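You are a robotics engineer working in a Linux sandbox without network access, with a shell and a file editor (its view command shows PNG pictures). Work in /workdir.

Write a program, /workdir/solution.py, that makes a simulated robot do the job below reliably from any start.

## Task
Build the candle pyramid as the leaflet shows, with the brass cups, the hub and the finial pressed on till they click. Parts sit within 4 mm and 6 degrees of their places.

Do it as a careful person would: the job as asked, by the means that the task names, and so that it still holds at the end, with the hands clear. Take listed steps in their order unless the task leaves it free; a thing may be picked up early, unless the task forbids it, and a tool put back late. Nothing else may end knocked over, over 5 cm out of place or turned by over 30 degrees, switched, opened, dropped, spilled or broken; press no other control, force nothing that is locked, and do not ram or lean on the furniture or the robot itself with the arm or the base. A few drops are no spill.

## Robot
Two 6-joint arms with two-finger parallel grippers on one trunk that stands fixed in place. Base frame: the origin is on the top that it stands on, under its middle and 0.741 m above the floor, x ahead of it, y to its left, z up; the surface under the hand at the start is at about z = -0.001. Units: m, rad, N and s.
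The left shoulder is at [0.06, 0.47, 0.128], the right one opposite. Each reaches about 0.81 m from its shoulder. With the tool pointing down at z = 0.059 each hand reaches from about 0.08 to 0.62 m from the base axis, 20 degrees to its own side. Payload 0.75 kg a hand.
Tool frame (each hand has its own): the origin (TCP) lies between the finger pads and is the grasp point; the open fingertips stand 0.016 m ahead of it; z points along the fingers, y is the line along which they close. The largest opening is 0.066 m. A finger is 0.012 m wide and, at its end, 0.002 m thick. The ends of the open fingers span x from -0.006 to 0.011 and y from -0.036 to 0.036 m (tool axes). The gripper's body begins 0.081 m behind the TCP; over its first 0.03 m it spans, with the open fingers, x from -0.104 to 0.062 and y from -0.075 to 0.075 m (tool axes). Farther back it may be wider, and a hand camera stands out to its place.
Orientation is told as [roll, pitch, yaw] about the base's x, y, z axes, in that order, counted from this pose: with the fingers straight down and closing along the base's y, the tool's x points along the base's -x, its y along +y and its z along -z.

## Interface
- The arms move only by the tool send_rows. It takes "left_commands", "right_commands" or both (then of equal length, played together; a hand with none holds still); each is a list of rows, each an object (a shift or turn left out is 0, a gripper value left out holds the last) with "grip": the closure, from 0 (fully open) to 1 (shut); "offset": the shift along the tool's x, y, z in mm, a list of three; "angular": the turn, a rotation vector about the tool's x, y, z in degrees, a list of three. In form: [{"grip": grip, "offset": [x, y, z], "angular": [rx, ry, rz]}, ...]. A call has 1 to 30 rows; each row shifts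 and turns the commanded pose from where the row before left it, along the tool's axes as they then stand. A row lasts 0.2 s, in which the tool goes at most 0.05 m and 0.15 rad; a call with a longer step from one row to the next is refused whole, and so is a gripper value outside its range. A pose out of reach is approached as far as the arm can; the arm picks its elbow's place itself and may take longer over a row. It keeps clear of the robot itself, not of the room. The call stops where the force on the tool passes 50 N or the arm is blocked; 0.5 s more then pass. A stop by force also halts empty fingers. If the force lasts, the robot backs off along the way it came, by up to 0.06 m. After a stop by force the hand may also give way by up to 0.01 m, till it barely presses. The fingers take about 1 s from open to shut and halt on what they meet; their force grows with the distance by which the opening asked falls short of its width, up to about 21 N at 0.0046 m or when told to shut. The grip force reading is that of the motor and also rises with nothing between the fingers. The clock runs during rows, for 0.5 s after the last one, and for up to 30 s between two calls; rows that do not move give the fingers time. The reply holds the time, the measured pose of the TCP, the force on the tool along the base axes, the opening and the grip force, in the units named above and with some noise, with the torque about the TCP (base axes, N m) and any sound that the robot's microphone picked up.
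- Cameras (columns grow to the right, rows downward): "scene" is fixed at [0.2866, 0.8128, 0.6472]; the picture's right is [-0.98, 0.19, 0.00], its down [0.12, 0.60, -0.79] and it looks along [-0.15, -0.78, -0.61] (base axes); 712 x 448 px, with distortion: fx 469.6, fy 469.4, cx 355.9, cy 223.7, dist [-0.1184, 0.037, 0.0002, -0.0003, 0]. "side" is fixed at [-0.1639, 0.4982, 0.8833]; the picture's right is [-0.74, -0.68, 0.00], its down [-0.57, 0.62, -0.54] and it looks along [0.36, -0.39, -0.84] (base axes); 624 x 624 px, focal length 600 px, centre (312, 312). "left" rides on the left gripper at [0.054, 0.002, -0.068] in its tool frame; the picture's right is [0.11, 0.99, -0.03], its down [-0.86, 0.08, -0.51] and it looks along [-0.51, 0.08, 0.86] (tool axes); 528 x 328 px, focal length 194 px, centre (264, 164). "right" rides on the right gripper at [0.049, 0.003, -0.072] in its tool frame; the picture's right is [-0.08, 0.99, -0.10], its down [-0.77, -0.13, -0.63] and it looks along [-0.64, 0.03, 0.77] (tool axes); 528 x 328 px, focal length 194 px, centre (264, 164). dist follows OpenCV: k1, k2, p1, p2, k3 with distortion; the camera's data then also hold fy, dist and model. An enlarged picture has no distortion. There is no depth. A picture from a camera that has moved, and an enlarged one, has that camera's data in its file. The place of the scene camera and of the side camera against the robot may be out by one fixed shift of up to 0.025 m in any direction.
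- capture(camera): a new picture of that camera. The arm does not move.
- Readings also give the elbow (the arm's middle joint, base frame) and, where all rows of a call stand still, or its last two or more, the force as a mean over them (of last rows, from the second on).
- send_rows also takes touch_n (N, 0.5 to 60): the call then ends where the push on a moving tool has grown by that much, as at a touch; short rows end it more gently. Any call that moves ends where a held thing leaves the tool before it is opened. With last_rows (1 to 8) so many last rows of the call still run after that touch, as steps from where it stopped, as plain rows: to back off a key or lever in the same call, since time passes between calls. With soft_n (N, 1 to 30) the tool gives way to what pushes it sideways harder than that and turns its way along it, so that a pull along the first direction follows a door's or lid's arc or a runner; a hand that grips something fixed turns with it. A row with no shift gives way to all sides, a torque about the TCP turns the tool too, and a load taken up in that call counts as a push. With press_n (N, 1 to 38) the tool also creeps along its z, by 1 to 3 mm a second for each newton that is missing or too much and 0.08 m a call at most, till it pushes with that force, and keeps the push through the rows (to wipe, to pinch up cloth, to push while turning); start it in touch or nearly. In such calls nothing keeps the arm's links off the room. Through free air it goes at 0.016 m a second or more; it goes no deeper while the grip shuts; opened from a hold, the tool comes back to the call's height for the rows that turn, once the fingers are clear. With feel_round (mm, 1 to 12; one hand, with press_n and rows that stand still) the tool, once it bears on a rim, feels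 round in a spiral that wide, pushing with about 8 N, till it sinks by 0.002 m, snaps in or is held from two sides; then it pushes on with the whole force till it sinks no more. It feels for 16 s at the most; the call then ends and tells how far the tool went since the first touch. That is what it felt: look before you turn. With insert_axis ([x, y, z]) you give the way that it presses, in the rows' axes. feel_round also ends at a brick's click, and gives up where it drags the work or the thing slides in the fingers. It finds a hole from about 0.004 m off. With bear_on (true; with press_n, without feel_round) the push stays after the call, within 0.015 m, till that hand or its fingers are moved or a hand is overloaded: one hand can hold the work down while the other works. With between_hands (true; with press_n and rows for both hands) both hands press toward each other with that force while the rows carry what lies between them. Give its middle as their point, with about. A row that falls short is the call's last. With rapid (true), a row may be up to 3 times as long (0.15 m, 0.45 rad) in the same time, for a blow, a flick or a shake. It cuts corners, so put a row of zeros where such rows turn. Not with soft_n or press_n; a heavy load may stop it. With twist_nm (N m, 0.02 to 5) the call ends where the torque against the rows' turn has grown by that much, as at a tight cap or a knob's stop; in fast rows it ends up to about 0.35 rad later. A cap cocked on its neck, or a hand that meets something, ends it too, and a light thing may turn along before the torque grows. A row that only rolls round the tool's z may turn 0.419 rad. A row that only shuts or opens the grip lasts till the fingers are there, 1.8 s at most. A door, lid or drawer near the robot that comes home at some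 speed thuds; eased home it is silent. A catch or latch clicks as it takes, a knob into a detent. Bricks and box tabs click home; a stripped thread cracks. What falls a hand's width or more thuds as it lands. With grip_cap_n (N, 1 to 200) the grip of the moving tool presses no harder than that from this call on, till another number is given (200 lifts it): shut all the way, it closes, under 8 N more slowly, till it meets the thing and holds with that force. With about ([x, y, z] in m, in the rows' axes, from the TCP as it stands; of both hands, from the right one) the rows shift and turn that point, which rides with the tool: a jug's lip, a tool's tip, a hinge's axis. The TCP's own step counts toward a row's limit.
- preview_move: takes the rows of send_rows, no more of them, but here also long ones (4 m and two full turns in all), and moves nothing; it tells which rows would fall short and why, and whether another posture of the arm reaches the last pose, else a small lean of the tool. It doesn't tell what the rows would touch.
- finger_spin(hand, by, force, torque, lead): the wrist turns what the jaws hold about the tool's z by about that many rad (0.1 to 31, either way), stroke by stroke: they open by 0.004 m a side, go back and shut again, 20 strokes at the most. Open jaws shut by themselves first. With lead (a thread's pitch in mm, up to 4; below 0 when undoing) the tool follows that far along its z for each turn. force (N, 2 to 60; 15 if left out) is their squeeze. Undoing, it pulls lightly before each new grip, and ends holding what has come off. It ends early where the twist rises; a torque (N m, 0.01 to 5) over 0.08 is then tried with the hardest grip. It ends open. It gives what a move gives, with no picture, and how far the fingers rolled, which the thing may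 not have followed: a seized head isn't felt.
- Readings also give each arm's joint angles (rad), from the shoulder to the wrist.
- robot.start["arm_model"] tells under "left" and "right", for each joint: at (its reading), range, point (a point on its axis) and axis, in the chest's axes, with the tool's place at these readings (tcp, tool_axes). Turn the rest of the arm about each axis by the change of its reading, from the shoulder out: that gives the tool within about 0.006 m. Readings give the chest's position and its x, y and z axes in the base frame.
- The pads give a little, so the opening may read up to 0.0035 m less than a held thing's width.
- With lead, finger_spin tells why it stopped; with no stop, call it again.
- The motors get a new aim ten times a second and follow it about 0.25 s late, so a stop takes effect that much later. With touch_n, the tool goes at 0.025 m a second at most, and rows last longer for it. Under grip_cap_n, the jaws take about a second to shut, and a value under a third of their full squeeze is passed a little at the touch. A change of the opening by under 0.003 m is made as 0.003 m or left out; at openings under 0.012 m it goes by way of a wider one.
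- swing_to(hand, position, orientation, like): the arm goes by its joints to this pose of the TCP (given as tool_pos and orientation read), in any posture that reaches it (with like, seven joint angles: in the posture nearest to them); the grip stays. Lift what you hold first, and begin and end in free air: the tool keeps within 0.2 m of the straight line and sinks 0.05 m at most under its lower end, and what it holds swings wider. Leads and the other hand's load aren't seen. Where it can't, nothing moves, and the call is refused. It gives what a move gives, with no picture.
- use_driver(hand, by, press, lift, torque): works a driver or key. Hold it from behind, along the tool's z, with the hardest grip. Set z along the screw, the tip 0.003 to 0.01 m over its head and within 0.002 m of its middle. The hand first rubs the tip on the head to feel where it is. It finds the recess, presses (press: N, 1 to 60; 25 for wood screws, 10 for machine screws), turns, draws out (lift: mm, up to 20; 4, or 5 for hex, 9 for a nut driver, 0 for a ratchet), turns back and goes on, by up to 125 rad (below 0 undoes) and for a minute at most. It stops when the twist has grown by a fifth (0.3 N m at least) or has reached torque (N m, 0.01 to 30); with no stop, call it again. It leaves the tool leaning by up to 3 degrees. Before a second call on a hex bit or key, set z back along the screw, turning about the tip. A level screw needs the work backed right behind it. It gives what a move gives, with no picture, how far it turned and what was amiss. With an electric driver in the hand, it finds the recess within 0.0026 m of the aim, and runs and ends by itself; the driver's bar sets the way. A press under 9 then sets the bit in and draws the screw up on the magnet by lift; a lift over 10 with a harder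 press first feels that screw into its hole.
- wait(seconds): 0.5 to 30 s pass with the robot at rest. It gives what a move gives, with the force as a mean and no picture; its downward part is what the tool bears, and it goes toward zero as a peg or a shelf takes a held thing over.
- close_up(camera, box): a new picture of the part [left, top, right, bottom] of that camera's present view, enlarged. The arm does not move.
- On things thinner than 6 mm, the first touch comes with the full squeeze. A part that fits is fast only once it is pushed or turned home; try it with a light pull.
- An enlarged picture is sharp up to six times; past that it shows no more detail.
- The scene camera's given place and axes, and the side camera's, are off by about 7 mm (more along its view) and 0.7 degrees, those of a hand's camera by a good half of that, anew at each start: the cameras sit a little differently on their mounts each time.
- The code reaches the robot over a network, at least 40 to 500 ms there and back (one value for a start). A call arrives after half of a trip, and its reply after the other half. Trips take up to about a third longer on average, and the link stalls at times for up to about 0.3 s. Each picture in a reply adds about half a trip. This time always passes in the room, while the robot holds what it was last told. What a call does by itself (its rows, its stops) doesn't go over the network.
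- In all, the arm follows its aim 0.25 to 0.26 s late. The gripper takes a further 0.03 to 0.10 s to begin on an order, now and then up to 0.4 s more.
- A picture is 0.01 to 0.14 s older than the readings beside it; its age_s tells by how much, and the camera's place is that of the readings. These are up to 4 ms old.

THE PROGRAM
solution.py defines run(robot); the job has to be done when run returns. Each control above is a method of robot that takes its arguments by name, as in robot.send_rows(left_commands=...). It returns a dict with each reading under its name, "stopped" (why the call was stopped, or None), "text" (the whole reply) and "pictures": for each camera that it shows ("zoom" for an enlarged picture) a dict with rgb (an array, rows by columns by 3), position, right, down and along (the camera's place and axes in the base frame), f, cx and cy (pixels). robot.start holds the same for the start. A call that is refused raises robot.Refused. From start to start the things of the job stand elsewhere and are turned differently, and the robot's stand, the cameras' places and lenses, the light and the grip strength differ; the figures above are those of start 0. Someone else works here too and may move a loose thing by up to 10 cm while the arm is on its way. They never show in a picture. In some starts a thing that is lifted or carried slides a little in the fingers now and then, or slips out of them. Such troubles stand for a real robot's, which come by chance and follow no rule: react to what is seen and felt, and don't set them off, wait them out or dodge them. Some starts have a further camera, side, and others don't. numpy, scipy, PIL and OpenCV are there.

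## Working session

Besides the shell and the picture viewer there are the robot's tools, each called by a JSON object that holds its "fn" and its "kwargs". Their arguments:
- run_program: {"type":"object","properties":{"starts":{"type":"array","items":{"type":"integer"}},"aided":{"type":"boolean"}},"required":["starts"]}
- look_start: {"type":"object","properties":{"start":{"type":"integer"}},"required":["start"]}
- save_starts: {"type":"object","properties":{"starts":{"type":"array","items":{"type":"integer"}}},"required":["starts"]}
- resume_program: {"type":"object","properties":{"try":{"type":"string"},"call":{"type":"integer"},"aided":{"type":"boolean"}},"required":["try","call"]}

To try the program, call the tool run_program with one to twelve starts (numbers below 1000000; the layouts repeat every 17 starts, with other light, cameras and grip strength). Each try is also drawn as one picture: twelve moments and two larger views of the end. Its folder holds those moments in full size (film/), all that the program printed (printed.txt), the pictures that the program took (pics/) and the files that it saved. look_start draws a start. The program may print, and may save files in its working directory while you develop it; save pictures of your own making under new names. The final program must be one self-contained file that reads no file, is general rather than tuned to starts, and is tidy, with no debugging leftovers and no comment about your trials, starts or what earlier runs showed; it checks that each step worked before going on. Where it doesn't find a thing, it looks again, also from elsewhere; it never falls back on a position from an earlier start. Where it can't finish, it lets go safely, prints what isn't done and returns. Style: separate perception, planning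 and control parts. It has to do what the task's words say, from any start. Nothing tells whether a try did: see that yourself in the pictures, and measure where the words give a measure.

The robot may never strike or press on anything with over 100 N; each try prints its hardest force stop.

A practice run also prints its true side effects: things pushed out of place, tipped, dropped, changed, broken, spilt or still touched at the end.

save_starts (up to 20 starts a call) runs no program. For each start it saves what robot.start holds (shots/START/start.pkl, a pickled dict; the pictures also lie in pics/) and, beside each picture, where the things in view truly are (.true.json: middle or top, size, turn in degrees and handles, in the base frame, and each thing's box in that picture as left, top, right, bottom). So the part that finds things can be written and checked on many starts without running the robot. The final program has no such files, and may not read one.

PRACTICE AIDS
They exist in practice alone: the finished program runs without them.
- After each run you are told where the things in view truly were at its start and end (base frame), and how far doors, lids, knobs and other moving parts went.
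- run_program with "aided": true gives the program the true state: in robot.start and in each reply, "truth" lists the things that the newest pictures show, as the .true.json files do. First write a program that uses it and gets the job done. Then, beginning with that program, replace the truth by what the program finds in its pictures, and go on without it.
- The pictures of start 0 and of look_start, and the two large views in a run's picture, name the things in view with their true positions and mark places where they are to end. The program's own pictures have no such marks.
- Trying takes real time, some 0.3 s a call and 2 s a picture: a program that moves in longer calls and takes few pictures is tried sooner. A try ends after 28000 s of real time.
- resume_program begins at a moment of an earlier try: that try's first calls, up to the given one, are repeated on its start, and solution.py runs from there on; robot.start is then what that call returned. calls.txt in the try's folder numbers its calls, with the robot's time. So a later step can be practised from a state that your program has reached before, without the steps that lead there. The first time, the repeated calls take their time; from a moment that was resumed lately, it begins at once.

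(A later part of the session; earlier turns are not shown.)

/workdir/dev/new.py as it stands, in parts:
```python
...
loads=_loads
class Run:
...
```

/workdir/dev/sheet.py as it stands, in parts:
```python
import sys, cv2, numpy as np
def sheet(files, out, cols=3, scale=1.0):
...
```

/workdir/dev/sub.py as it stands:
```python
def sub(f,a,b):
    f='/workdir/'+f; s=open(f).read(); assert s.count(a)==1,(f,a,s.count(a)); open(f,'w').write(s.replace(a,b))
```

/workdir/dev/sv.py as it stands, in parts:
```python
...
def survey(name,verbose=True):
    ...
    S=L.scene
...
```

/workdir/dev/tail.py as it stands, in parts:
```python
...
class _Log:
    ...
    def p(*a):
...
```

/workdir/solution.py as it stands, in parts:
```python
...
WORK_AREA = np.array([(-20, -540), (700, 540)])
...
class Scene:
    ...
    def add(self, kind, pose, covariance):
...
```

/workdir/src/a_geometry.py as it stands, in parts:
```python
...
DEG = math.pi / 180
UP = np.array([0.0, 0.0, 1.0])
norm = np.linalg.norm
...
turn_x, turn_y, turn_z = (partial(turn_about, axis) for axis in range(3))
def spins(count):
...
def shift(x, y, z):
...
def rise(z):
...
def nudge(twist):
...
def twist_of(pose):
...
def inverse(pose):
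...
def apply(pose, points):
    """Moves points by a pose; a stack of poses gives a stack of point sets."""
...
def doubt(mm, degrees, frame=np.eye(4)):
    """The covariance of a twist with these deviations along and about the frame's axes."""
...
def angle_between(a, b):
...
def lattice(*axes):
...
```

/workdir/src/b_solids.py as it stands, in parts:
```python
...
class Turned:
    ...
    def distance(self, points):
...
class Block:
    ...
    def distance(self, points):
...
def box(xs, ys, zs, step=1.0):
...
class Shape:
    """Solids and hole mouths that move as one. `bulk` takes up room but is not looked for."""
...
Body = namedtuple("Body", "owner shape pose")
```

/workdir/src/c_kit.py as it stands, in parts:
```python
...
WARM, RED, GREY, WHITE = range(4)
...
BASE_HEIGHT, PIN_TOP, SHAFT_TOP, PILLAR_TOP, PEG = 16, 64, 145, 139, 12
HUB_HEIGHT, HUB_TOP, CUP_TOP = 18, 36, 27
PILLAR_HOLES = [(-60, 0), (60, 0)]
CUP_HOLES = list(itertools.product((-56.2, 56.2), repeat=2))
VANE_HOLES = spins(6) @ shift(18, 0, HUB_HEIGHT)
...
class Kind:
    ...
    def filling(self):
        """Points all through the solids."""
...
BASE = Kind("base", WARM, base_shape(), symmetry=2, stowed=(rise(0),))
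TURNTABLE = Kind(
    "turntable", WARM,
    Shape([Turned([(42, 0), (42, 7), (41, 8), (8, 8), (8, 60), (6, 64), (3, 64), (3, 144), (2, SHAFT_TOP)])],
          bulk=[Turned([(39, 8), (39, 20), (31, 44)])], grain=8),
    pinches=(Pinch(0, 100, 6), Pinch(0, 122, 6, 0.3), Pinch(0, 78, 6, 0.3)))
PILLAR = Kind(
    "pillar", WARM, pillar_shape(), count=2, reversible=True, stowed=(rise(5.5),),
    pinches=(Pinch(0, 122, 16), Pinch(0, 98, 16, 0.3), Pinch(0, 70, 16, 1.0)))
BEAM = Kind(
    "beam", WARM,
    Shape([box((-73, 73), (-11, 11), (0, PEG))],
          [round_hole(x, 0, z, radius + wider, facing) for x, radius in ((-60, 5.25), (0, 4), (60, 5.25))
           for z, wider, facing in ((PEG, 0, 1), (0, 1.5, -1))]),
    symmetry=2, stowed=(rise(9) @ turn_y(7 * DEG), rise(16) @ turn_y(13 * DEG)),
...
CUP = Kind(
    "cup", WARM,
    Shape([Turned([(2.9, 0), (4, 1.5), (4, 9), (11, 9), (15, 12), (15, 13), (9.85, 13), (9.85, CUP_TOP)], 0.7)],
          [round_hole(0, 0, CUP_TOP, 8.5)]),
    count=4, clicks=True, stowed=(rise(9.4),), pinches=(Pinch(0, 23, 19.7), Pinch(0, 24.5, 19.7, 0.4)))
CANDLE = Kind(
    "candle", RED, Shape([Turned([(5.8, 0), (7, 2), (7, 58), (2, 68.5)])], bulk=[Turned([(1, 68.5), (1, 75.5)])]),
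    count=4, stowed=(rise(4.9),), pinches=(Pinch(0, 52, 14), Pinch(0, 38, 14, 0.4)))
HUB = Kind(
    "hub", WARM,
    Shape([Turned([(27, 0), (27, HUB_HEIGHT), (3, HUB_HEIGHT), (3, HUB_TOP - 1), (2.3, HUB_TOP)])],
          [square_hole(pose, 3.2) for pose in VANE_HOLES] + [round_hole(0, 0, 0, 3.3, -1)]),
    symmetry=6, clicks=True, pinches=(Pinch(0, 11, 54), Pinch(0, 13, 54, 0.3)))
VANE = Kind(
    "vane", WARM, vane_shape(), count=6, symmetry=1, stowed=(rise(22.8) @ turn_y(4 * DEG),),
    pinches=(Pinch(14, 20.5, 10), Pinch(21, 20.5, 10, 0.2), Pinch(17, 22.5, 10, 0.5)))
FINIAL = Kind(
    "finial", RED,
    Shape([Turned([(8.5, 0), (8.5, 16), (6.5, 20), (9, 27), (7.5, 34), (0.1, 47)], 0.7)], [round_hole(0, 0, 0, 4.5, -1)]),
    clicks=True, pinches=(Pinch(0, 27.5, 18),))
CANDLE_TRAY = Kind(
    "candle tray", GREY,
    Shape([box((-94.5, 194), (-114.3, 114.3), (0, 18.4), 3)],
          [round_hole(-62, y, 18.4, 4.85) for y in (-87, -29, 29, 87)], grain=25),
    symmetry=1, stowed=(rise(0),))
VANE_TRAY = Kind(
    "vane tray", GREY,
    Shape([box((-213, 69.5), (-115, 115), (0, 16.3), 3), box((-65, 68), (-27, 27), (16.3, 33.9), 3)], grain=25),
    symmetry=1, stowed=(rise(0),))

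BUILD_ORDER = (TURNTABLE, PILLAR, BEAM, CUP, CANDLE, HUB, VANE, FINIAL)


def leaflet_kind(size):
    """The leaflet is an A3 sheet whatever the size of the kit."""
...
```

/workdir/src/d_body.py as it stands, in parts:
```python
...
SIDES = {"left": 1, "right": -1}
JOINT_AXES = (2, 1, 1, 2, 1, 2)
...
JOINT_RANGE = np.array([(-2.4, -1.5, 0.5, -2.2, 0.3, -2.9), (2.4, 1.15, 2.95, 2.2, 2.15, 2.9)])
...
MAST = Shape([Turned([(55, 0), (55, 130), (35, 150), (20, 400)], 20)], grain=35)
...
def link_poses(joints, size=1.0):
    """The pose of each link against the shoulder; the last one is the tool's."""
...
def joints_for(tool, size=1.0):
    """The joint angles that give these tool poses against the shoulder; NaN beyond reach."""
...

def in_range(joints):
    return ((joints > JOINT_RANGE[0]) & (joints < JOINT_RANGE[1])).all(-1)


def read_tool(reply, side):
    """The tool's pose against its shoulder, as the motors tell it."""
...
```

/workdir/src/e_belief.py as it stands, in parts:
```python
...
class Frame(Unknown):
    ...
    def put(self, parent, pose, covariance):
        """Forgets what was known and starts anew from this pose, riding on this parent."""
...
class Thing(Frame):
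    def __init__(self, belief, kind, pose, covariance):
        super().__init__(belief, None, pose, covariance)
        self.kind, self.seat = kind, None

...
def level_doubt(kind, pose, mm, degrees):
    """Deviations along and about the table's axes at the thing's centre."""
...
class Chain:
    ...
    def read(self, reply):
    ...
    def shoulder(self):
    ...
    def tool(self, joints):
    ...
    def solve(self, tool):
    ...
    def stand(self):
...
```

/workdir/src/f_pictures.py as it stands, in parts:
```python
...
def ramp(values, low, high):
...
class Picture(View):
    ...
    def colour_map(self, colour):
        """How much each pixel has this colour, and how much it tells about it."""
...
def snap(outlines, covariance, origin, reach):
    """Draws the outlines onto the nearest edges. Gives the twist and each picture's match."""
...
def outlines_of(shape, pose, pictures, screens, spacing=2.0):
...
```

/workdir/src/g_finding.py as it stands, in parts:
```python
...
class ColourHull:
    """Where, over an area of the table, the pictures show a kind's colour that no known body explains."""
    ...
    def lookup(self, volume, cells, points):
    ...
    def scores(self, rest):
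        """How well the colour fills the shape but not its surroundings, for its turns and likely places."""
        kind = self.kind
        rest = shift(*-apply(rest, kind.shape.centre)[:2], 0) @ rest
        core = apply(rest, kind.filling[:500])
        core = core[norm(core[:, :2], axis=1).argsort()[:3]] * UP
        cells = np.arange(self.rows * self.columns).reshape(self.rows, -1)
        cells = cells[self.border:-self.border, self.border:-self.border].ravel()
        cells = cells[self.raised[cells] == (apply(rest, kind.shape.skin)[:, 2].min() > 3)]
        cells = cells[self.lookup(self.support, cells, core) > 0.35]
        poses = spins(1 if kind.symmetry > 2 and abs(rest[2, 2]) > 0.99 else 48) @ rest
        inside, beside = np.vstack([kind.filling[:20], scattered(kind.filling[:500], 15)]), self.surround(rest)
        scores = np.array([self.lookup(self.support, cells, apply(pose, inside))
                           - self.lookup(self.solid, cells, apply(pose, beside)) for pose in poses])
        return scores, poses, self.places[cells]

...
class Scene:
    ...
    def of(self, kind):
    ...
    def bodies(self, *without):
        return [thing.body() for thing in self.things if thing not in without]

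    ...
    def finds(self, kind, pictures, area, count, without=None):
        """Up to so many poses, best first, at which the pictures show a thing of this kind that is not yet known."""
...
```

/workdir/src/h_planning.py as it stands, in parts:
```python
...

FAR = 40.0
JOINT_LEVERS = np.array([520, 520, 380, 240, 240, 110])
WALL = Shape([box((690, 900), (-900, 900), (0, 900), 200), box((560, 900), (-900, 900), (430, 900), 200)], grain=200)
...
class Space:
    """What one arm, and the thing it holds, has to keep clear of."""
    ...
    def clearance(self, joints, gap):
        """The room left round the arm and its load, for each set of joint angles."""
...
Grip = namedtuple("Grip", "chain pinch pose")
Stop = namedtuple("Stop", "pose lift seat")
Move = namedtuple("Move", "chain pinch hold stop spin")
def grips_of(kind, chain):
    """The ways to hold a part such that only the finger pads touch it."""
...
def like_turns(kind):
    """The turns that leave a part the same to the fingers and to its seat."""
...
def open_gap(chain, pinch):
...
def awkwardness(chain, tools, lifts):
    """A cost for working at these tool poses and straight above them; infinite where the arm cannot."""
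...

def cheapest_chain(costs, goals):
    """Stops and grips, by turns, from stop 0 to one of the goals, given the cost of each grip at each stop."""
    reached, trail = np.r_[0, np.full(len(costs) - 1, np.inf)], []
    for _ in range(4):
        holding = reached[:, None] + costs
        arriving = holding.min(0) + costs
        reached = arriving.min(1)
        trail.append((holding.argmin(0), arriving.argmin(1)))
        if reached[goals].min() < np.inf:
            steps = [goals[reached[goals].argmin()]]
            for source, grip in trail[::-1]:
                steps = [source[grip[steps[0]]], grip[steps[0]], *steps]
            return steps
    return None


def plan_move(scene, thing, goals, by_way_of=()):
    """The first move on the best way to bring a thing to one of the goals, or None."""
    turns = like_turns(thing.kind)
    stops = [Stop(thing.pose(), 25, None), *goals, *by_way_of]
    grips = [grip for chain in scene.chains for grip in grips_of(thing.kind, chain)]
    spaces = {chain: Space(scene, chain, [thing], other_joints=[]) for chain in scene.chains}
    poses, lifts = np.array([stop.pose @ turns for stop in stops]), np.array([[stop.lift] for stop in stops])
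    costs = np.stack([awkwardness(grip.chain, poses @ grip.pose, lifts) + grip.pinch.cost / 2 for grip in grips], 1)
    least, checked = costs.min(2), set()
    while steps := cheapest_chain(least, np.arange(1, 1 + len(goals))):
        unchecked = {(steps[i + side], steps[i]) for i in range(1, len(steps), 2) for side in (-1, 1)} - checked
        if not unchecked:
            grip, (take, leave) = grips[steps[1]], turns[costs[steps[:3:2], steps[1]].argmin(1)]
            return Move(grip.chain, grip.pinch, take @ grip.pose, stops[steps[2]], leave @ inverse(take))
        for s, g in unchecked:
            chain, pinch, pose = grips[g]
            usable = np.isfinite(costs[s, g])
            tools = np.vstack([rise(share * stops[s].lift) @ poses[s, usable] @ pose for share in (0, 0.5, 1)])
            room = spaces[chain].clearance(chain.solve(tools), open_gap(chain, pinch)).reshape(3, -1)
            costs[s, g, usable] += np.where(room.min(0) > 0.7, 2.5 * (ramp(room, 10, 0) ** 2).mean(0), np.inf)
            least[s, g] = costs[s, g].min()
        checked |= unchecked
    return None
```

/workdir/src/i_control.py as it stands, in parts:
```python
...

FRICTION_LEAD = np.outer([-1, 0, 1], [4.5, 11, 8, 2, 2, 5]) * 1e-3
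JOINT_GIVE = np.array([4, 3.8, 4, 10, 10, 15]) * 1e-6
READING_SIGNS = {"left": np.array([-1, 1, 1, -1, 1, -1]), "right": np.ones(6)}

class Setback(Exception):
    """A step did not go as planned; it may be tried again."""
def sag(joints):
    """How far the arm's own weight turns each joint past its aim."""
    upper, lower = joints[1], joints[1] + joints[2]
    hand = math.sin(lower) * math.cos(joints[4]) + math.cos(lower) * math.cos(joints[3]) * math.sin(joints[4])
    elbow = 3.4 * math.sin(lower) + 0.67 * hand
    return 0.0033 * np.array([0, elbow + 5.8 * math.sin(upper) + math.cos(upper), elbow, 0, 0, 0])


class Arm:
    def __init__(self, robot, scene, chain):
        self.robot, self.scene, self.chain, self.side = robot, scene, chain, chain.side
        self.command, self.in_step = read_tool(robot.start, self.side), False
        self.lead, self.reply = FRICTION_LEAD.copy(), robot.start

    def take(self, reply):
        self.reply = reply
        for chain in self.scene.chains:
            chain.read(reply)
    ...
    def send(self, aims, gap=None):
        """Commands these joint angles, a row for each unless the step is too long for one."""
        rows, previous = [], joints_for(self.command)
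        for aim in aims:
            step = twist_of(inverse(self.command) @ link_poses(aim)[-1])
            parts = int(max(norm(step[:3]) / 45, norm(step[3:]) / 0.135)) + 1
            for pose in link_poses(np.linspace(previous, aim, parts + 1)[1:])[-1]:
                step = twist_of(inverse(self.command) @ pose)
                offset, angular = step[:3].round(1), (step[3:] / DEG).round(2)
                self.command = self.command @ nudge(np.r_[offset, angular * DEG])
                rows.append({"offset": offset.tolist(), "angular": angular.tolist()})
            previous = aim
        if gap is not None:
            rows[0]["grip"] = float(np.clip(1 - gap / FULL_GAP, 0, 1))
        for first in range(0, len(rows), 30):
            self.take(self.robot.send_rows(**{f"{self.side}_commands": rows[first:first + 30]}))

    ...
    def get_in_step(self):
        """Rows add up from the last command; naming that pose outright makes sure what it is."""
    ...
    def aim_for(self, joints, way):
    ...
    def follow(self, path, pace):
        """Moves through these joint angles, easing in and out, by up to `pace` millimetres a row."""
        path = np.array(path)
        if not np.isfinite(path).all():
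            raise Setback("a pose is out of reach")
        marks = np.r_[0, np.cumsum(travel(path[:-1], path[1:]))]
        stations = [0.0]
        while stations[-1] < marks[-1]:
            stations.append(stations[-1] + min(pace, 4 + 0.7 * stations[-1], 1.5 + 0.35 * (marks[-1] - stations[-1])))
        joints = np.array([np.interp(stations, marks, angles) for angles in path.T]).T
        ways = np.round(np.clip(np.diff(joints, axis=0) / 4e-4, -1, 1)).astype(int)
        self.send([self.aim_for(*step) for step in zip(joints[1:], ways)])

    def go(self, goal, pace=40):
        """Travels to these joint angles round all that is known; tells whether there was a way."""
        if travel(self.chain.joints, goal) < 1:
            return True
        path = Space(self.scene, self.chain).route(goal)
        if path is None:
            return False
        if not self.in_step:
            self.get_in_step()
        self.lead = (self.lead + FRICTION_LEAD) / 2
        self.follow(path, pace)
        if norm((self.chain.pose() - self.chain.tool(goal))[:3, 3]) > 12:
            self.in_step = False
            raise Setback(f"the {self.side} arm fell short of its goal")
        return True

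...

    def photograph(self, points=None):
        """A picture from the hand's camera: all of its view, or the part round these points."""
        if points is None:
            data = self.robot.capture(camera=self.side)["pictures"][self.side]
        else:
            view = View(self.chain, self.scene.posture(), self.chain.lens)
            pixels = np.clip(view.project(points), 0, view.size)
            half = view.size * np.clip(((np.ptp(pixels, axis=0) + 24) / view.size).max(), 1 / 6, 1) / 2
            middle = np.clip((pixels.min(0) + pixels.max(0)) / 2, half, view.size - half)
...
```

```bash
cd /workdir/dev && python t.py 014_start20 TURNTABLE | head -14; echo; python t.py 014_start19 TURNTABLE | head -10;  python t.py 014_start17 TURNTABLE | head -4
```

```text
0.76 [ 329. -215.   40.] 106 -> 0.1 [ 334. -209.   40.]
0.7 [ 355. -232.   40.] 106 -> 0.2 [ 357. -243.   39.]
0.57 [ 339. -215.   90.] 0 -> 0.21 [ 340. -218.   90.]
0.57 [ 352. -188.   40.] 106 -> 0.12 [ 351. -192.   37.]
0.69 [ 379. -372.   40.] 106 -> 0.13 [ 376. -371.   38.]
0.62 [ 375. -406.   23.] 106 -> 0.14 [ 370. -401.   23.]
0.53 [ 375. -346.   40.] 106 -> 0.12 [ 368. -347.   43.]
0.5 [ 372. -409.   40.] 106 -> 0.12 [ 373. -402.   38.]
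0.68 [ 174. -299.   90.] 0 -> 0.12 [ 172. -303.   94.]
0.53 [ 194. -329.   40.] 106 -> 0.21 [ 196. -337.   38.]
0.67 [ 406. -222.   40.] 106 -> 0.16 [ 401. -230.   41.]
0.57 [ 382. -225.   90.] 0 -> 0.18 [ 374. -224.   89.]
0.57 [ 412. -222.   23.] 106 -> 0.18 [ 403. -227.   24.]
0.51 [ 399. -255.   40.] 106 -> 0.23 [ 402. -257.   39.]

0.67 [379. 284.  90.] 0 -> 0.76 [366. 286.  90.]
0.63 [369. 328.  40.] 106 -> 0.19 [369. 335.  33.]
0.58 [399. 308.  40.] 106 -> 0.22 [401. 311.  34.]
0.49 [402. 254.  40.] 106 -> 0.12 [408. 255.  34.]
0.82 [386. 382.  90.] 0 -> 0.78 [385. 384.  89.]
0.62 [379. 338.  40.] 106 -> 0.15 [378. 338.  37.]
```

```bash
cd /workdir/dev && cat > t2.py <<'E'
from sv import *
ims=[]
for name in ('014_start20','014_start19'):
    R,L,S,P=survey(name)
    for kind in (leaflet_kind(S.chains[0].size),CANDLE_TRAY,VANE_TRAY):
        for pose in S.finds(kind,P,WORK_AREA,kind.count):S.add(kind,pose,doubt(1,1))
    H=ColourHull(TURNTABLE,P,WORK_AREA,S.bodies()+[b for c in S.chains for b in c.stand()])
    ims.append(cv2.resize(np.uint8(255*np.dstack([H.raised.reshape(H.rows,-1)*.4,H.support[3],H.solid[3]])),None,fx=1.35,fy=1.35)[:328,:528])
    for i in (3,):
        l,t=P[i].colour_map(WARM);ims+=[P[i].bgr,np.uint8(255*np.dstack([1-t,l*t,l*t]))]
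sheet(ims,'../view/a.png',3,.8)
E
python t2.py
```

```text
(no output)
```

View /workdir/view/a.png

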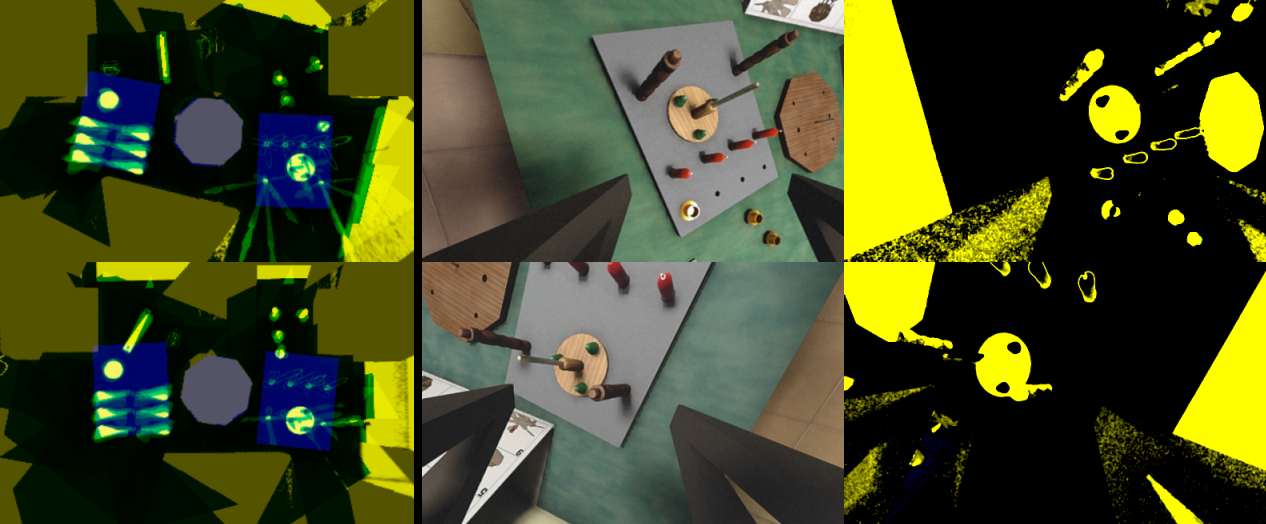

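```bash
cd /workdir/dev && python - <<'E'
from sub import sub
sub('src/g_finding.py','''        rest = shift(*-apply(rest, kind.shape.centre)[:2], 0) @ rest
        core = apply(rest, kind.filling[:500])
        core = core[norm(core[:, :2], axis=1).argsort()[:3]] * UP
''','''        core = kind.filling[norm(kind.filling - kind.filling.mean(0), axis=1).argmin()]
        rest = shift(*-apply(rest, core)[:2], 0) @ rest
''')
sub('src/g_finding.py','self.lookup(self.support, cells, core) > 0.35','self.lookup(self.support, cells, apply(rest, core[None])) > 0.35')
E
cat > t2.py <<'E'
from sv import *
D=[]
for name in ['014_start%d'%i for i in (17,18,19,20,21,25)]+['013_start22','013_start23']:
    R,L,S,P=survey(name);S2=loads(open(f'scenes/{int(name[9:])%17}.pkl','rb').read()).scene
    t=S2.of(VANE_TRAY)[0];D.append((t.pose(),[p for p in P if p.chain.side=='right'][1:6],S2.bodies(t)))
def sh(v): return Shape([box((v[0], v[1]), (-v[2], v[2]), (0, v[3]), 3), box((v[4], v[5]), (-v[6], v[6]), (v[3], v[7]), 3)], grain=25)
v=np.array([-213,69.5,115,16.3,-65,68,27,33.9])
def Q(v,refit=False):
    s=sh(v);q=[]
    for i,(pose,P,B) in enumerate(D):
        tw,m=snap(outlines_of(s,pose,P,B,3),level_doubt(VANE_TRAY,pose,(2,2,.3),(.1,.1,1)),np.zeros(6),3);q.append(sum(x.found for x in m)-.4*sum(x.count for x in m))
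        if refit:D[i]=(pose@nudge(tw),P,B)
    return np.mean(q)
for it in range(2):
    for i in range(8):
        ds=np.array([-8,-6,-4,-2,0,2,4,6,8,10]) if it==0 and i in(0,1,4,5) else np.array([-1,0,1]);sc=[Q(v+np.eye(8)[i]*d) for d in ds];v[i]+=ds[np.argmax(sc)];Q(v,True)
    print(v,Q(v))
E
time python t2.py
```

```text
[-213.    77.5  115.    16.3  -65.    66.    27.    33.9] 316.9020825389346
[-213.    76.5  115.    16.3  -65.    65.    27.    33.9] 332.7509936478416
real	0m20.058s
user	0m20.193s
sys	0m0.068s
```

```bash
cd /workdir/dev && python - <<'E'
from sub import sub
sub('src/c_kit.py','(-213, 69.5)','(-213, 76.5)')
sub('src/c_kit.py','(-65, 68)','(-65, 65)')
E
cat > t2.py <<'E'
from new import *
D=[]
for name in ['014_start%d'%i for i in (17,18,19,20,21,25)]:
    R=Run(name);C={h:read_tool(R.L[0][3],h) for h in SIDES};calls=[x for x in R.L if x[1]!='note']
    for (n,k,t,r),nx in zip(calls,calls[1:]):
        if k=='swing_to':
            h=t['hand'];C[h]=read_tool({h+'_orientation':t['orientation'],h+'_tool_pos':t['position']},h)
        elif k=='send_rows':
            h=[x for x in t if 'commands' in x][0][:-9];Q=[]
            for row in t[h+'_commands']: C[h]=C[h]@nudge(np.r_[row['offset'],np.array(row['angular'])*DEG]);Q.append(joints_for(C[h]))
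            if nx[1]=='close_up' and len(Q)>8: D.append((name[-2:]+h,Q[-1],Q[-1]-Q[-8],joints_for(read_tool(r,h))))
key=np.array([d[0] for d in D]);c,w,a=(np.array([d[i] for d in D]) for i in (1,2,3))
Lk=np.array(link_poses(a))
def tq(j,link,off): 
    p=apply(Lk[link],np.array([off],float))[:,0]-Lk[j][:,:3,3];return np.cross(p,-UP).__mul__(Lk[j][:,:3,JOINT_AXES[j]]).sum(1)/1000
e=(a-c-np.array([sag(x) for x in a]))*1000
for j in range(6):
    ok=abs(w[:,j])>.012
    X=np.c_[np.sign(w[:,j]),np.ones(len(a))]
    if j>0:X=np.c_[X,tq(j,5,(0,0,-100))]
    if j>2:X=np.c_[X,tq(j,5,(100,0,-100))-tq(j,5,(0,0,-100))]
    if j in(1,2):X=np.c_[X,tq(j,3,(0,0,0))]
    co=np.linalg.lstsq(X[ok],e[ok,j],rcond=1e-6)[0];res=(e[:,j]-X@co)
    print(j,ok.sum(),co,'sd',res[ok].std().round(1),'per arm lead',[round(float(-co[0]-(res*np.sign(w[:,j]))[ok&(key==k)].mean()),1) for k in np.unique(key)],'bias',[round(float(res[ok&(key==k)].mean())) for k in np.unique(key)])
E
python t2.py
```

```text
0 147 [-4.76  0.39] sd 2.5 per arm lead [5.2, 3.4, 4.5, 4.9, 4.5, 4.2, 3.9, 6.6, 5.3, 4.0, 5.3, 4.4] bias [0, 0, 1, 0, 1, 1, 0, 0, 0, -2, -1, 1]
1 160 [-7.75  2.13 -9.86 -0.35] sd 5.1 per arm lead [6.4, 7.2, 6.9, 5.1, 9.6, 9.1, 7.7, 8.2, 9.8, 6.8, 8.3, 7.1] bias [2, 0, 1, 1, -3, -1, 0, 0, 0, 1, 0, 0]
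2 176 [ -6.63 -44.24   0.26 213.92] sd 4.6 per arm lead [8.8, 3.8, 7.0, 4.9, 5.5, 5.9, 7.7, 7.5, 8.5, 5.2, 4.7, 8.0] bias [0, 1, 2, -1, -1, 0, 0, 1, 1, -1, -2, 0]
3 180 [-1.64 -0.4  92.29 -9.13] sd 2.9 per arm lead [2.4, 1.9, -0.0, 0.2, 2.7, 1.6, 1.9, 2.0, 1.6, 1.8, 1.4, 2.0] bias [0, -1, 0, 0, 0, 1, 0, 0, 0, 1, 1, -2]
4 167 [-0.68  0.61 74.25 -0.91] sd 2.9 per arm lead [0.7, -0.9, 1.7, -0.8, 1.5, -0.0, 1.4, 0.7, 1.5, 0.7, 0.4, 0.1] bias [0, 1, -1, 0, 1, 0, 0, -1, 0, 0, 0, 0]
5 182 [ -5.04   0.23   0.   -11.45] sd 4.1 per arm lead [4.8, 5.2, 5.3, 4.2, 4.8, 4.6, 5.3, 4.2, 5.0, 6.0, 5.0, 6.5] bias [-1, 1, 1, -2, -1, -2, 0, -1, 1, 0, 2, 1]
```

```bash
cd /workdir/dev && python - <<'E'
from sub import sub
# ---- control
sub('src/i_control.py','[4.5, 11, 8, 2, 2, 5]','[4.7, 9, 7, 1.6, 1, 5]')
sub('src/i_control.py','[4, 3.8, 4, 10, 10, 15]','[4, 3.6, 3.8, 12, 11, 15]')
sub('src/i_control.py','''READING_SIGNS =''','''JOINT_TEAMS = ([], [3, 4], [3, 4, 5], [1, 3, 4], [1, 3, 4, 5], [1, 2, 3, 4, 5], [0, 1, 2, 3, 4, 5])
TOLERANCE = np.array([0.35, 0.35, 1.2, 0.9 * DEG, 0.9 * DEG, 0.9 * DEG])
READING_SIGNS =''')
s=open('../src/i_control.py').read()
a=s.index('    upper, lower = joints[1]');b=s.index('class Arm:')
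s=s[:a]+'''    angles = joints[1], joints[1] + joints[2], joints[3], joints[4]
    (upper, lower, roll, bend), (co_upper, co_lower, co_roll, co_bend) = np.sin(angles), np.cos(angles)
    elbow = 11.2 * lower + 2.2 * (lower * co_bend + co_lower * co_roll * bend)
    return 1e-3 * np.array([0, elbow + 19 * upper + 3.3 * co_upper, elbow, -9 * lower * roll * bend,
                            7.5 * (co_lower * bend + lower * co_roll * co_bend), 0])


'''+s[b:]
s=s.replace('''        self.lead, self.reply = FRICTION_LEAD.copy(), robot.start

    def take(self, reply):
        self.reply = reply
''','''        self.lead, self.push, self.clicks = FRICTION_LEAD.copy(), np.zeros(6), 0

    @property
    def load(self):
        return next((thing for thing in self.scene.things if thing.parent is self.chain), None)

    def take(self, reply):
        self.clicks += "click" in reply["text"]
''')
s=s.replace('''        rows, previous = [], joints_for(self.command)
''','''        rows, previous, self.push = [], joints_for(self.command), np.zeros(6)
''')
s=s.replace('''        if not self.in_step:
            self.get_in_step()
        self.lead = (self.lead + FRICTION_LEAD) / 2
''','''        self.lead = (self.lead + FRICTION_LEAD) / 2
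''')
s=s.replace('''        marks = np.r_[0, np.cumsum''','''        if not self.in_step:
            self.get_in_step()
        marks = np.r_[0, np.cumsum''')
s=s.replace('''    def photograph(self''','''    def miss(self, tool, point):
        """How far this point of the hand is from where that tool pose puts it, and the turn that is left."""
        pose = self.chain.pose()
        return np.r_[apply(tool, point) - apply(pose, point), twist_of(tool @ inverse(pose))[3:]]

    def edge(self, tool, point, force=None):
        """A small move toward this pose that spares the big joints if it can. Tells whether one was needed.

        With a force, the hand may be in touch, and pushes straight down that much harder at the point.
        """
        joints, miss = self.chain.joints, self.miss(tool, point) / TOLERANCE
        screws = self.chain.screws(joints, apply(self.chain.pose(), point))
        for team in JOINT_TEAMS:
            step = np.zeros(6)
            step[team] = np.linalg.lstsq(screws[:, team] / TOLERANCE[:, None], miss, rcond=None)[0]
            if norm(screws @ step / TOLERANCE - miss) < (0.85 if team else 1):
                break
        if not team and force is None:
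            return False
        way, aim = np.sign(step).astype(int), joints_for(self.command) - self.push
        aim[team] = self.aim_for(joints + step, way)[team]
        self.bear(aim, point, force or 0)
        if force is None:
            self.lead[way[team] + 1, team] += 0.8 * np.clip(joints + step - self.chain.joints, -0.004, 0.004)[team]
        return True

    def bear(self, aim, point, force):
        """Aims past these joint angles by as much as the joints give under this downward force."""
        push = -force * JOINT_GIVE * self.chain.screws(aim, apply(self.chain.tool(aim), point))[2] / self.chain.size
        if not in_range(aim + push, slack=0.04):
            raise Setback("a pose is out of reach")
        self.send(np.linspace(joints_for(self.command), aim + push, 3)[[1, 2, 2]])
        self.push = push

    def settle(self, tool, point):
        for _ in range(10):
            if not self.edge(tool, point):
                return

    def sink(self, tool, point, limit):
        """Lowers the hand to this pose, or till it bears with `limit` newtons. Tells how high above it ends."""
        force, height = 0.0, -self.miss(tool, point)[2]
        while force <= limit and height > 0.5:
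            self.edge(rise(height - 2.5) @ tool, point, force)
            before, height = height, -self.miss(tool, point)[2]
            force = force + 1.5 if before - height < 0.8 else max(0.0, force - 1.5)
        return height

    def press(self, point, forces):
        """Pushes down with each force in turn, till something clicks, and lets up. Tells whether it clicked."""
        aim, clicks = joints_for(self.command) - self.push, self.clicks
        for force in forces:
            if self.clicks == clicks:
                self.bear(aim, point, force)
        self.bear(self.chain.joints - sag(self.chain.joints), point, 0)
        return self.clicks > clicks

    def draw(self, point, height):
        """Raises the hand by short steps, keeping this point of it on the vertical."""
        start = self.chain.pose()
        for level in np.arange(3, height, 4):
            self.edge(rise(level) @ start, point, 0)

    def photograph(self''')
open('../src/i_control.py','w').write(s)
sub('src/d_body.py','''def in_range(joints):
    return ((joints > JOINT_RANGE[0]) & (joints < JOINT_RANGE[1])).all(-1)''','''def in_range(joints, slack=0.0):
    return ((joints > JOINT_RANGE[0] - slack) & (joints < JOINT_RANGE[1] + slack)).all(-1)''')
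# ---- kit
sub('src/c_kit.py','''BUILD_ORDER = (TURNTABLE, PILLAR, BEAM, CUP, CANDLE, HUB, VANE, FINIAL)
''','''# The steps of the leaflet: which parts go where on which host, and how deep they slide in.
Step = namedtuple("Step", "kind host places depth")
STEPS = (
    Step(TURNTABLE, BASE, [rise(19)], PIN_TOP - 19),
    Step(PILLAR, BASE, [shift(*at, BASE_HEIGHT - PEG) for at in PILLAR_HOLES], PEG),
    Step(BEAM, BASE, [rise(BASE_HEIGHT + PILLAR_TOP - 2 * PEG)], 33),
    Step(CUP, BASE, [shift(*at, BASE_HEIGHT - 9) for at in CUP_HOLES], 9),
    Step(CANDLE, CUP, [rise(13)], CUP_TOP - 13),
    Step(HUB, TURNTABLE, [rise(SHAFT_TOP - 14)], 14),
    Step(VANE, HUB, VANE_HOLES @ rise(-PEG), PEG),
    Step(FINIAL, HUB, [rise(HUB_TOP - 14)], 14))
''')
# ---- planning
s=open('../src/h_planning.py').read()
a=s.index('def cheapest_chain')
s=s[:a]+'''def cheapest_chain(costs, goals):
    """Stops and grips, by turns, from stop 0 to one of the goals, given the cost of each grip at each stop."""
    reached, trail, best, steps = np.r_[0, np.full(len(costs) - 1, np.inf)], [], np.inf, None
    for _ in range(4):
        holding = reached[:, None] + costs
        arriving = holding.min(0) + costs + REGRIP_COST
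        reached = arriving.min(1)
        trail.append((holding.argmin(0), arriving.argmin(1)))
        if reached[goals].min() < best:
            best, steps = reached[goals].min(), [goals[reached[goals].argmin()]]
            for source, grip in trail[::-1]:
                steps = [source[grip[steps[0]]], grip[steps[0]], *steps]
    return steps


def lay_bys(scene, thing):
    """Ways to set a part down on the bare table, near either arm and between them."""
    kind, places = thing.kind, lattice(range(60, 470, 15), range(-500, 500, 15), [8])
    bodies = scene.bodies(thing) + [Body(None, MAST, np.eye(4))] + [body for chain in scene.chains for body in chain.stand()]
    room = np.minimum.reduce([shape.distance(apply(inverse(pose), places)) for _, shape, pose in bodies])
    for wish in ((150, 0), (200, 200), (200, -200), (400, 400), (400, -400)):
        place = places[(np.minimum(room, kind.shape.radius + 35) - 0.2 * norm(places[:, :2] - wish, axis=1)).argmax()]
        for rest in kind.rests:
            rest = shift(*-apply(rest, kind.shape.centre)[:2], 0) @ rest
            for spin in spins(1 if kind.symmetry > 2 and abs(rest[2, 2]) > 0.99 else 8):
                yield Stop(shift(*place[:2], 0) @ spin @ rest, HOVER, None)


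def plan_move(scene, thing, goals):
    """The first move on the best way to bring a thing, held or not, to one of the goals; or None."""
    turns = like_turns(thing.kind)
    stops = [Stop(thing.pose(), HOVER, None), *goals, *lay_bys(scene, thing)]
    held = [Grip(thing.parent, thing.pinch, inverse(thing.value))] if thing.parent in scene.chains else []
    grips = held + [grip for chain in scene.chains for grip in grips_of(thing.kind, chain)]
    spaces = {chain: Space(scene, chain, [thing], other_joints=[]) for chain in scene.chains}
    poses, lifts = np.array([stop.pose @ turns for stop in stops]), np.array([[stop.lift] for stop in stops])
    costs = np.stack([awkwardness(grip.chain, poses @ grip.pose, lifts) + grip.pinch.cost / 2 for grip in grips], 1)
    if held:
        costs[0], costs[0, 0, 0] = np.inf, 0
    least, checked = costs.min(2), {(0, 0)} if held else set()
    while steps := cheapest_chain(least, np.arange(1, 1 + len(goals))):
        unchecked = {(steps[i + side], steps[i]) for i in range(1, len(steps), 2) for side in (-1, 1)} - checked
        if not unchecked:
            grip, (take, leave) = grips[steps[1]], turns[costs[steps[:3:2], steps[1]].argmin(1)]
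            return Move(grip.chain, grip.pinch, take @ grip.pose, stops[steps[2]], leave @ inverse(take))
        for s, g in unchecked:
            chain, pinch, pose = grips[g]
            usable = np.isfinite(costs[s, g])
            tools = np.vstack([rise(share * stops[s].lift) @ poses[s, usable] @ pose for share in (0, 0.5, 1)])
            room = spaces[chain].clearance(chain.solve(tools), open_gap(chain, pinch)).reshape(3, -1)
            costs[s, g, usable] += np.where(room.min(0) > 0.7, 2.5 * (ramp(room, 10, 0) ** 2).mean(0), np.inf)
            least[s, g] = costs[s, g].min()
        checked |= unchecked
    return None


class Seat(namedtuple("Seat", "host step index")):
    """Where a part belongs."""

    def pose(self):
        return self.host.pose() @ self.step.places[self.index]

    def stop(self):
        return Stop(self.pose(), self.step.depth + 14, self)

    def guides(self, scene):
        """The things that the part has to find on its way in."""
        return scene.of(TURNTABLE) + scene.of(PILLAR) if self.step.kind is BEAM else [self.host]

    def gates(self, scene):
        """For each mouth or tip on the way in: the pose to head for, and the height above it where they meet."""
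        pose = self.pose()
        if self.step.kind is not BEAM:
            return [(pose, self.step.depth)]
        shaft, *pegs = (apply(inverse(pose) @ guide.pose(), 2 * guide.kind.shape.centre * UP) for guide in self.guides(scene))
        (x, y, _), (run, side, _) = np.mean(pegs, 0), pegs[1] - pegs[0]
        spin = turn_z(math.atan(side / run))
        return [(pose @ shift(*shaft[:2], 0) @ spin, shaft[2]), (pose @ shift(x, y, 0) @ spin, PEG)]


def free_seats(scene, step):
    taken = [(part.seat.host, part.seat.index) for part in scene.of(step.kind) if part.seat]
    return [Seat(host, step, index) for host in scene.of(step.host) for index in range(len(step.places))
            if (host, index) not in taken]
'''
s=s.replace('FAR = 40.0\n','FAR, HOVER, REGRIP_COST = 40.0, 25.0, 2.5\n')
open('../src/h_planning.py','w').write(s)
sub('src/e_belief.py','self.kind, self.seat = kind, None','self.kind, self.seat, self.pinch, self.lost = kind, None, None, False')
sub('src/g_finding.py','if thing not in without]','if thing not in without and not thing.lost]')
E
cat > pl.py <<'E'
from new import *
import time
for lay in sys.argv[1:]:
    L=loads(open(f'scenes/{lay}.pkl','rb').read());S=L.scene;t0=time.time()
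    for t in S.things:t.lost=False;t.pinch=None
    o=[]
    for step in STEPS:
        o.append(step.kind.name.upper()[:4])
        for th in S.of(step.kind):
            for it in range(4):
                seats=free_seats(S,step)
                if step.kind is not VANE:seats=[max(seats,key=lambda s:norm((s.pose()-S.chains[0].shoulder())[:2,3]))]
                m=plan_move(S,th,[s.stop() for s in seats])
                if m is None:o.append('NONE');th.put(seats[0].host,seats[0].pose(),doubt(1,1));th.seat=seats[0];break
                a=th.pose()@m.hold;b=m.stop.pose@m.spin@m.hold
                o.append('%s%d/%d%s'%(m.chain.side[0],angle_between(a[:3,2],-UP)/DEG+.5,angle_between(b[:3,2],-UP)/DEG+.5,'' if m.stop.seat else '>'))
                th.put(m.stop.seat and m.stop.seat.host,m.stop.pose,doubt(1,1));th.seat=m.stop.seat
                if th.seat:break
    print(lay,[int(norm((L.base.pose()-c.shoulder())[:2,3])/c.size) for c in S.chains],'%ds'%(time.time()-t0),*o)
E
export OMP_NUM_THREADS=1; (python sv.py 014_start{17,18,19,20,21} | grep -o "^014_start..\|[a-z ]*MISSING"; python pl.py 0 1 2 3 4) & (python sv.py 014_start25 013_start2{2,3,4}| grep -o "[a-z ]*MISSING"; python pl.py 5 6 7 8); wait
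```

```text
0 [522, 625] 5s TURN l0/0 PILL l20/20 l1/0 BEAM r2/0> l0/0 CUP l19/20 l19/20 l15/20 l14/20 CAND l16/20 l10/10 l0/0 l1/0 HUB r30/30 VANE r23/20 r37/40 r8/30> l31/0 r8/30> l31/0 r8/30> l30/10 r7/30> l30/10 FINI NONE
1 [529, 553] 4s TURN l10/10 PILL l20/20 l0/0 BEAM r0/0 CUP l38/40 l19/20 l19/20 l25/20 CAND l49/50 l1/0 l1/0 l1/0 HUB r10/10 VANE r13/10 r13/10 r27/30 r27/30 r3/31> l36/10 r3/31> l31/20 FINI r17/70
5 [479, 574] 4s TURN l0/0 PILL l10/10 l0/0 BEAM l10/10 CUP l18/20 l16/20 l19/20 l17/20 CAND l10/10 l2/0 l0/0 l0/0 HUB r19/20 VANE r22/20 r23/20 r28/30 r27/30 r3/31> l31/0 r4/31> l30/10 FINI r19/70
6 [527, 620] 4s TURN l10/10 PILL l20/20 l0/0 BEAM r36/40 CUP l29/30 l18/20 l5/40 NONE CAND l29/30 l10/10 l0/0 l0/0 HUB r30/30 VANE r22/20 r33/30 r37/40 r3/31> l31/0 r7/30> l31/0 r3/31> l31/20 FINI r17/70
7 [513, 526] 3s TURN l1/0 PILL l10/10 l0/0 BEAM r4/10 CUP l5/0> r20/20 l19/20 l16/20 l25/20 CAND l10/10 l1/0 l1/0 l1/0 HUB r10/10 VANE r12/10 r13/10 r13/10 r17/20 r17/20 r17/20 FINI r24/60
8 [578, 527] 3s TURN l20/20 PILL l30/30 l0/0 BEAM r4/10 CUP r27/30 l19/20 l19/20 NONE CAND l1/0> r0/0 l20/20 l1/0 l0/0 HUB r0/0 VANE r13/10 r13/10 r17/20 r17/20 r13/10 r17/20 FINI NONETraceback (most recent call last):
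  File "/workdir/dev/sv.py", line 17, in <module>
    r=S.finds(kind,P,WORK_AREA,kind.count)
  File "/workdir/src/g_finding.py", line 170, in finds
    screens = self.bodies(without)
  File "/workdir/src/g_finding.py", line 150, in bodies
    return [thing.body() for thing in self.things if thing not in without and not thing.lost]
                                                                                  ^^^^^^^^^^
AttributeError: 'Thing' object has no attribute 'lost'
Traceback (most recent call last):
  File "/workdir/dev/sv.py", line 17, in <module>
    r=S.finds(kind,P,WORK_AREA,kind.count)
  File "/workdir/src/g_finding.py", line 170, in finds
    screens = self.bodies(without)
  File "/workdir/src/g_finding.py", line 150, in bodies
    return [thing.body() for thing in self.things if thing not in without and not thing.lost]
                                                                                  ^^^^^^^^^^
AttributeError: 'Thing' object has no attribute 'lost'
Traceback (most recent call last):
  File "/workdir/dev/pl.py", line 12, in <module>
    if step.kind is not VANE:seats=[max(seats,key=lambda s:norm((s.pose()-S.chains[0].shoulder())[:2,3]))]
                                    ~~~^^^^^^^^^^^^^^^^^^^^^^^^^^^^^^^^^^^^^^^^^^^^^^^^^^^^^^^^^^^^^^^^^^
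ValueError: max() iterable argument is empty
```

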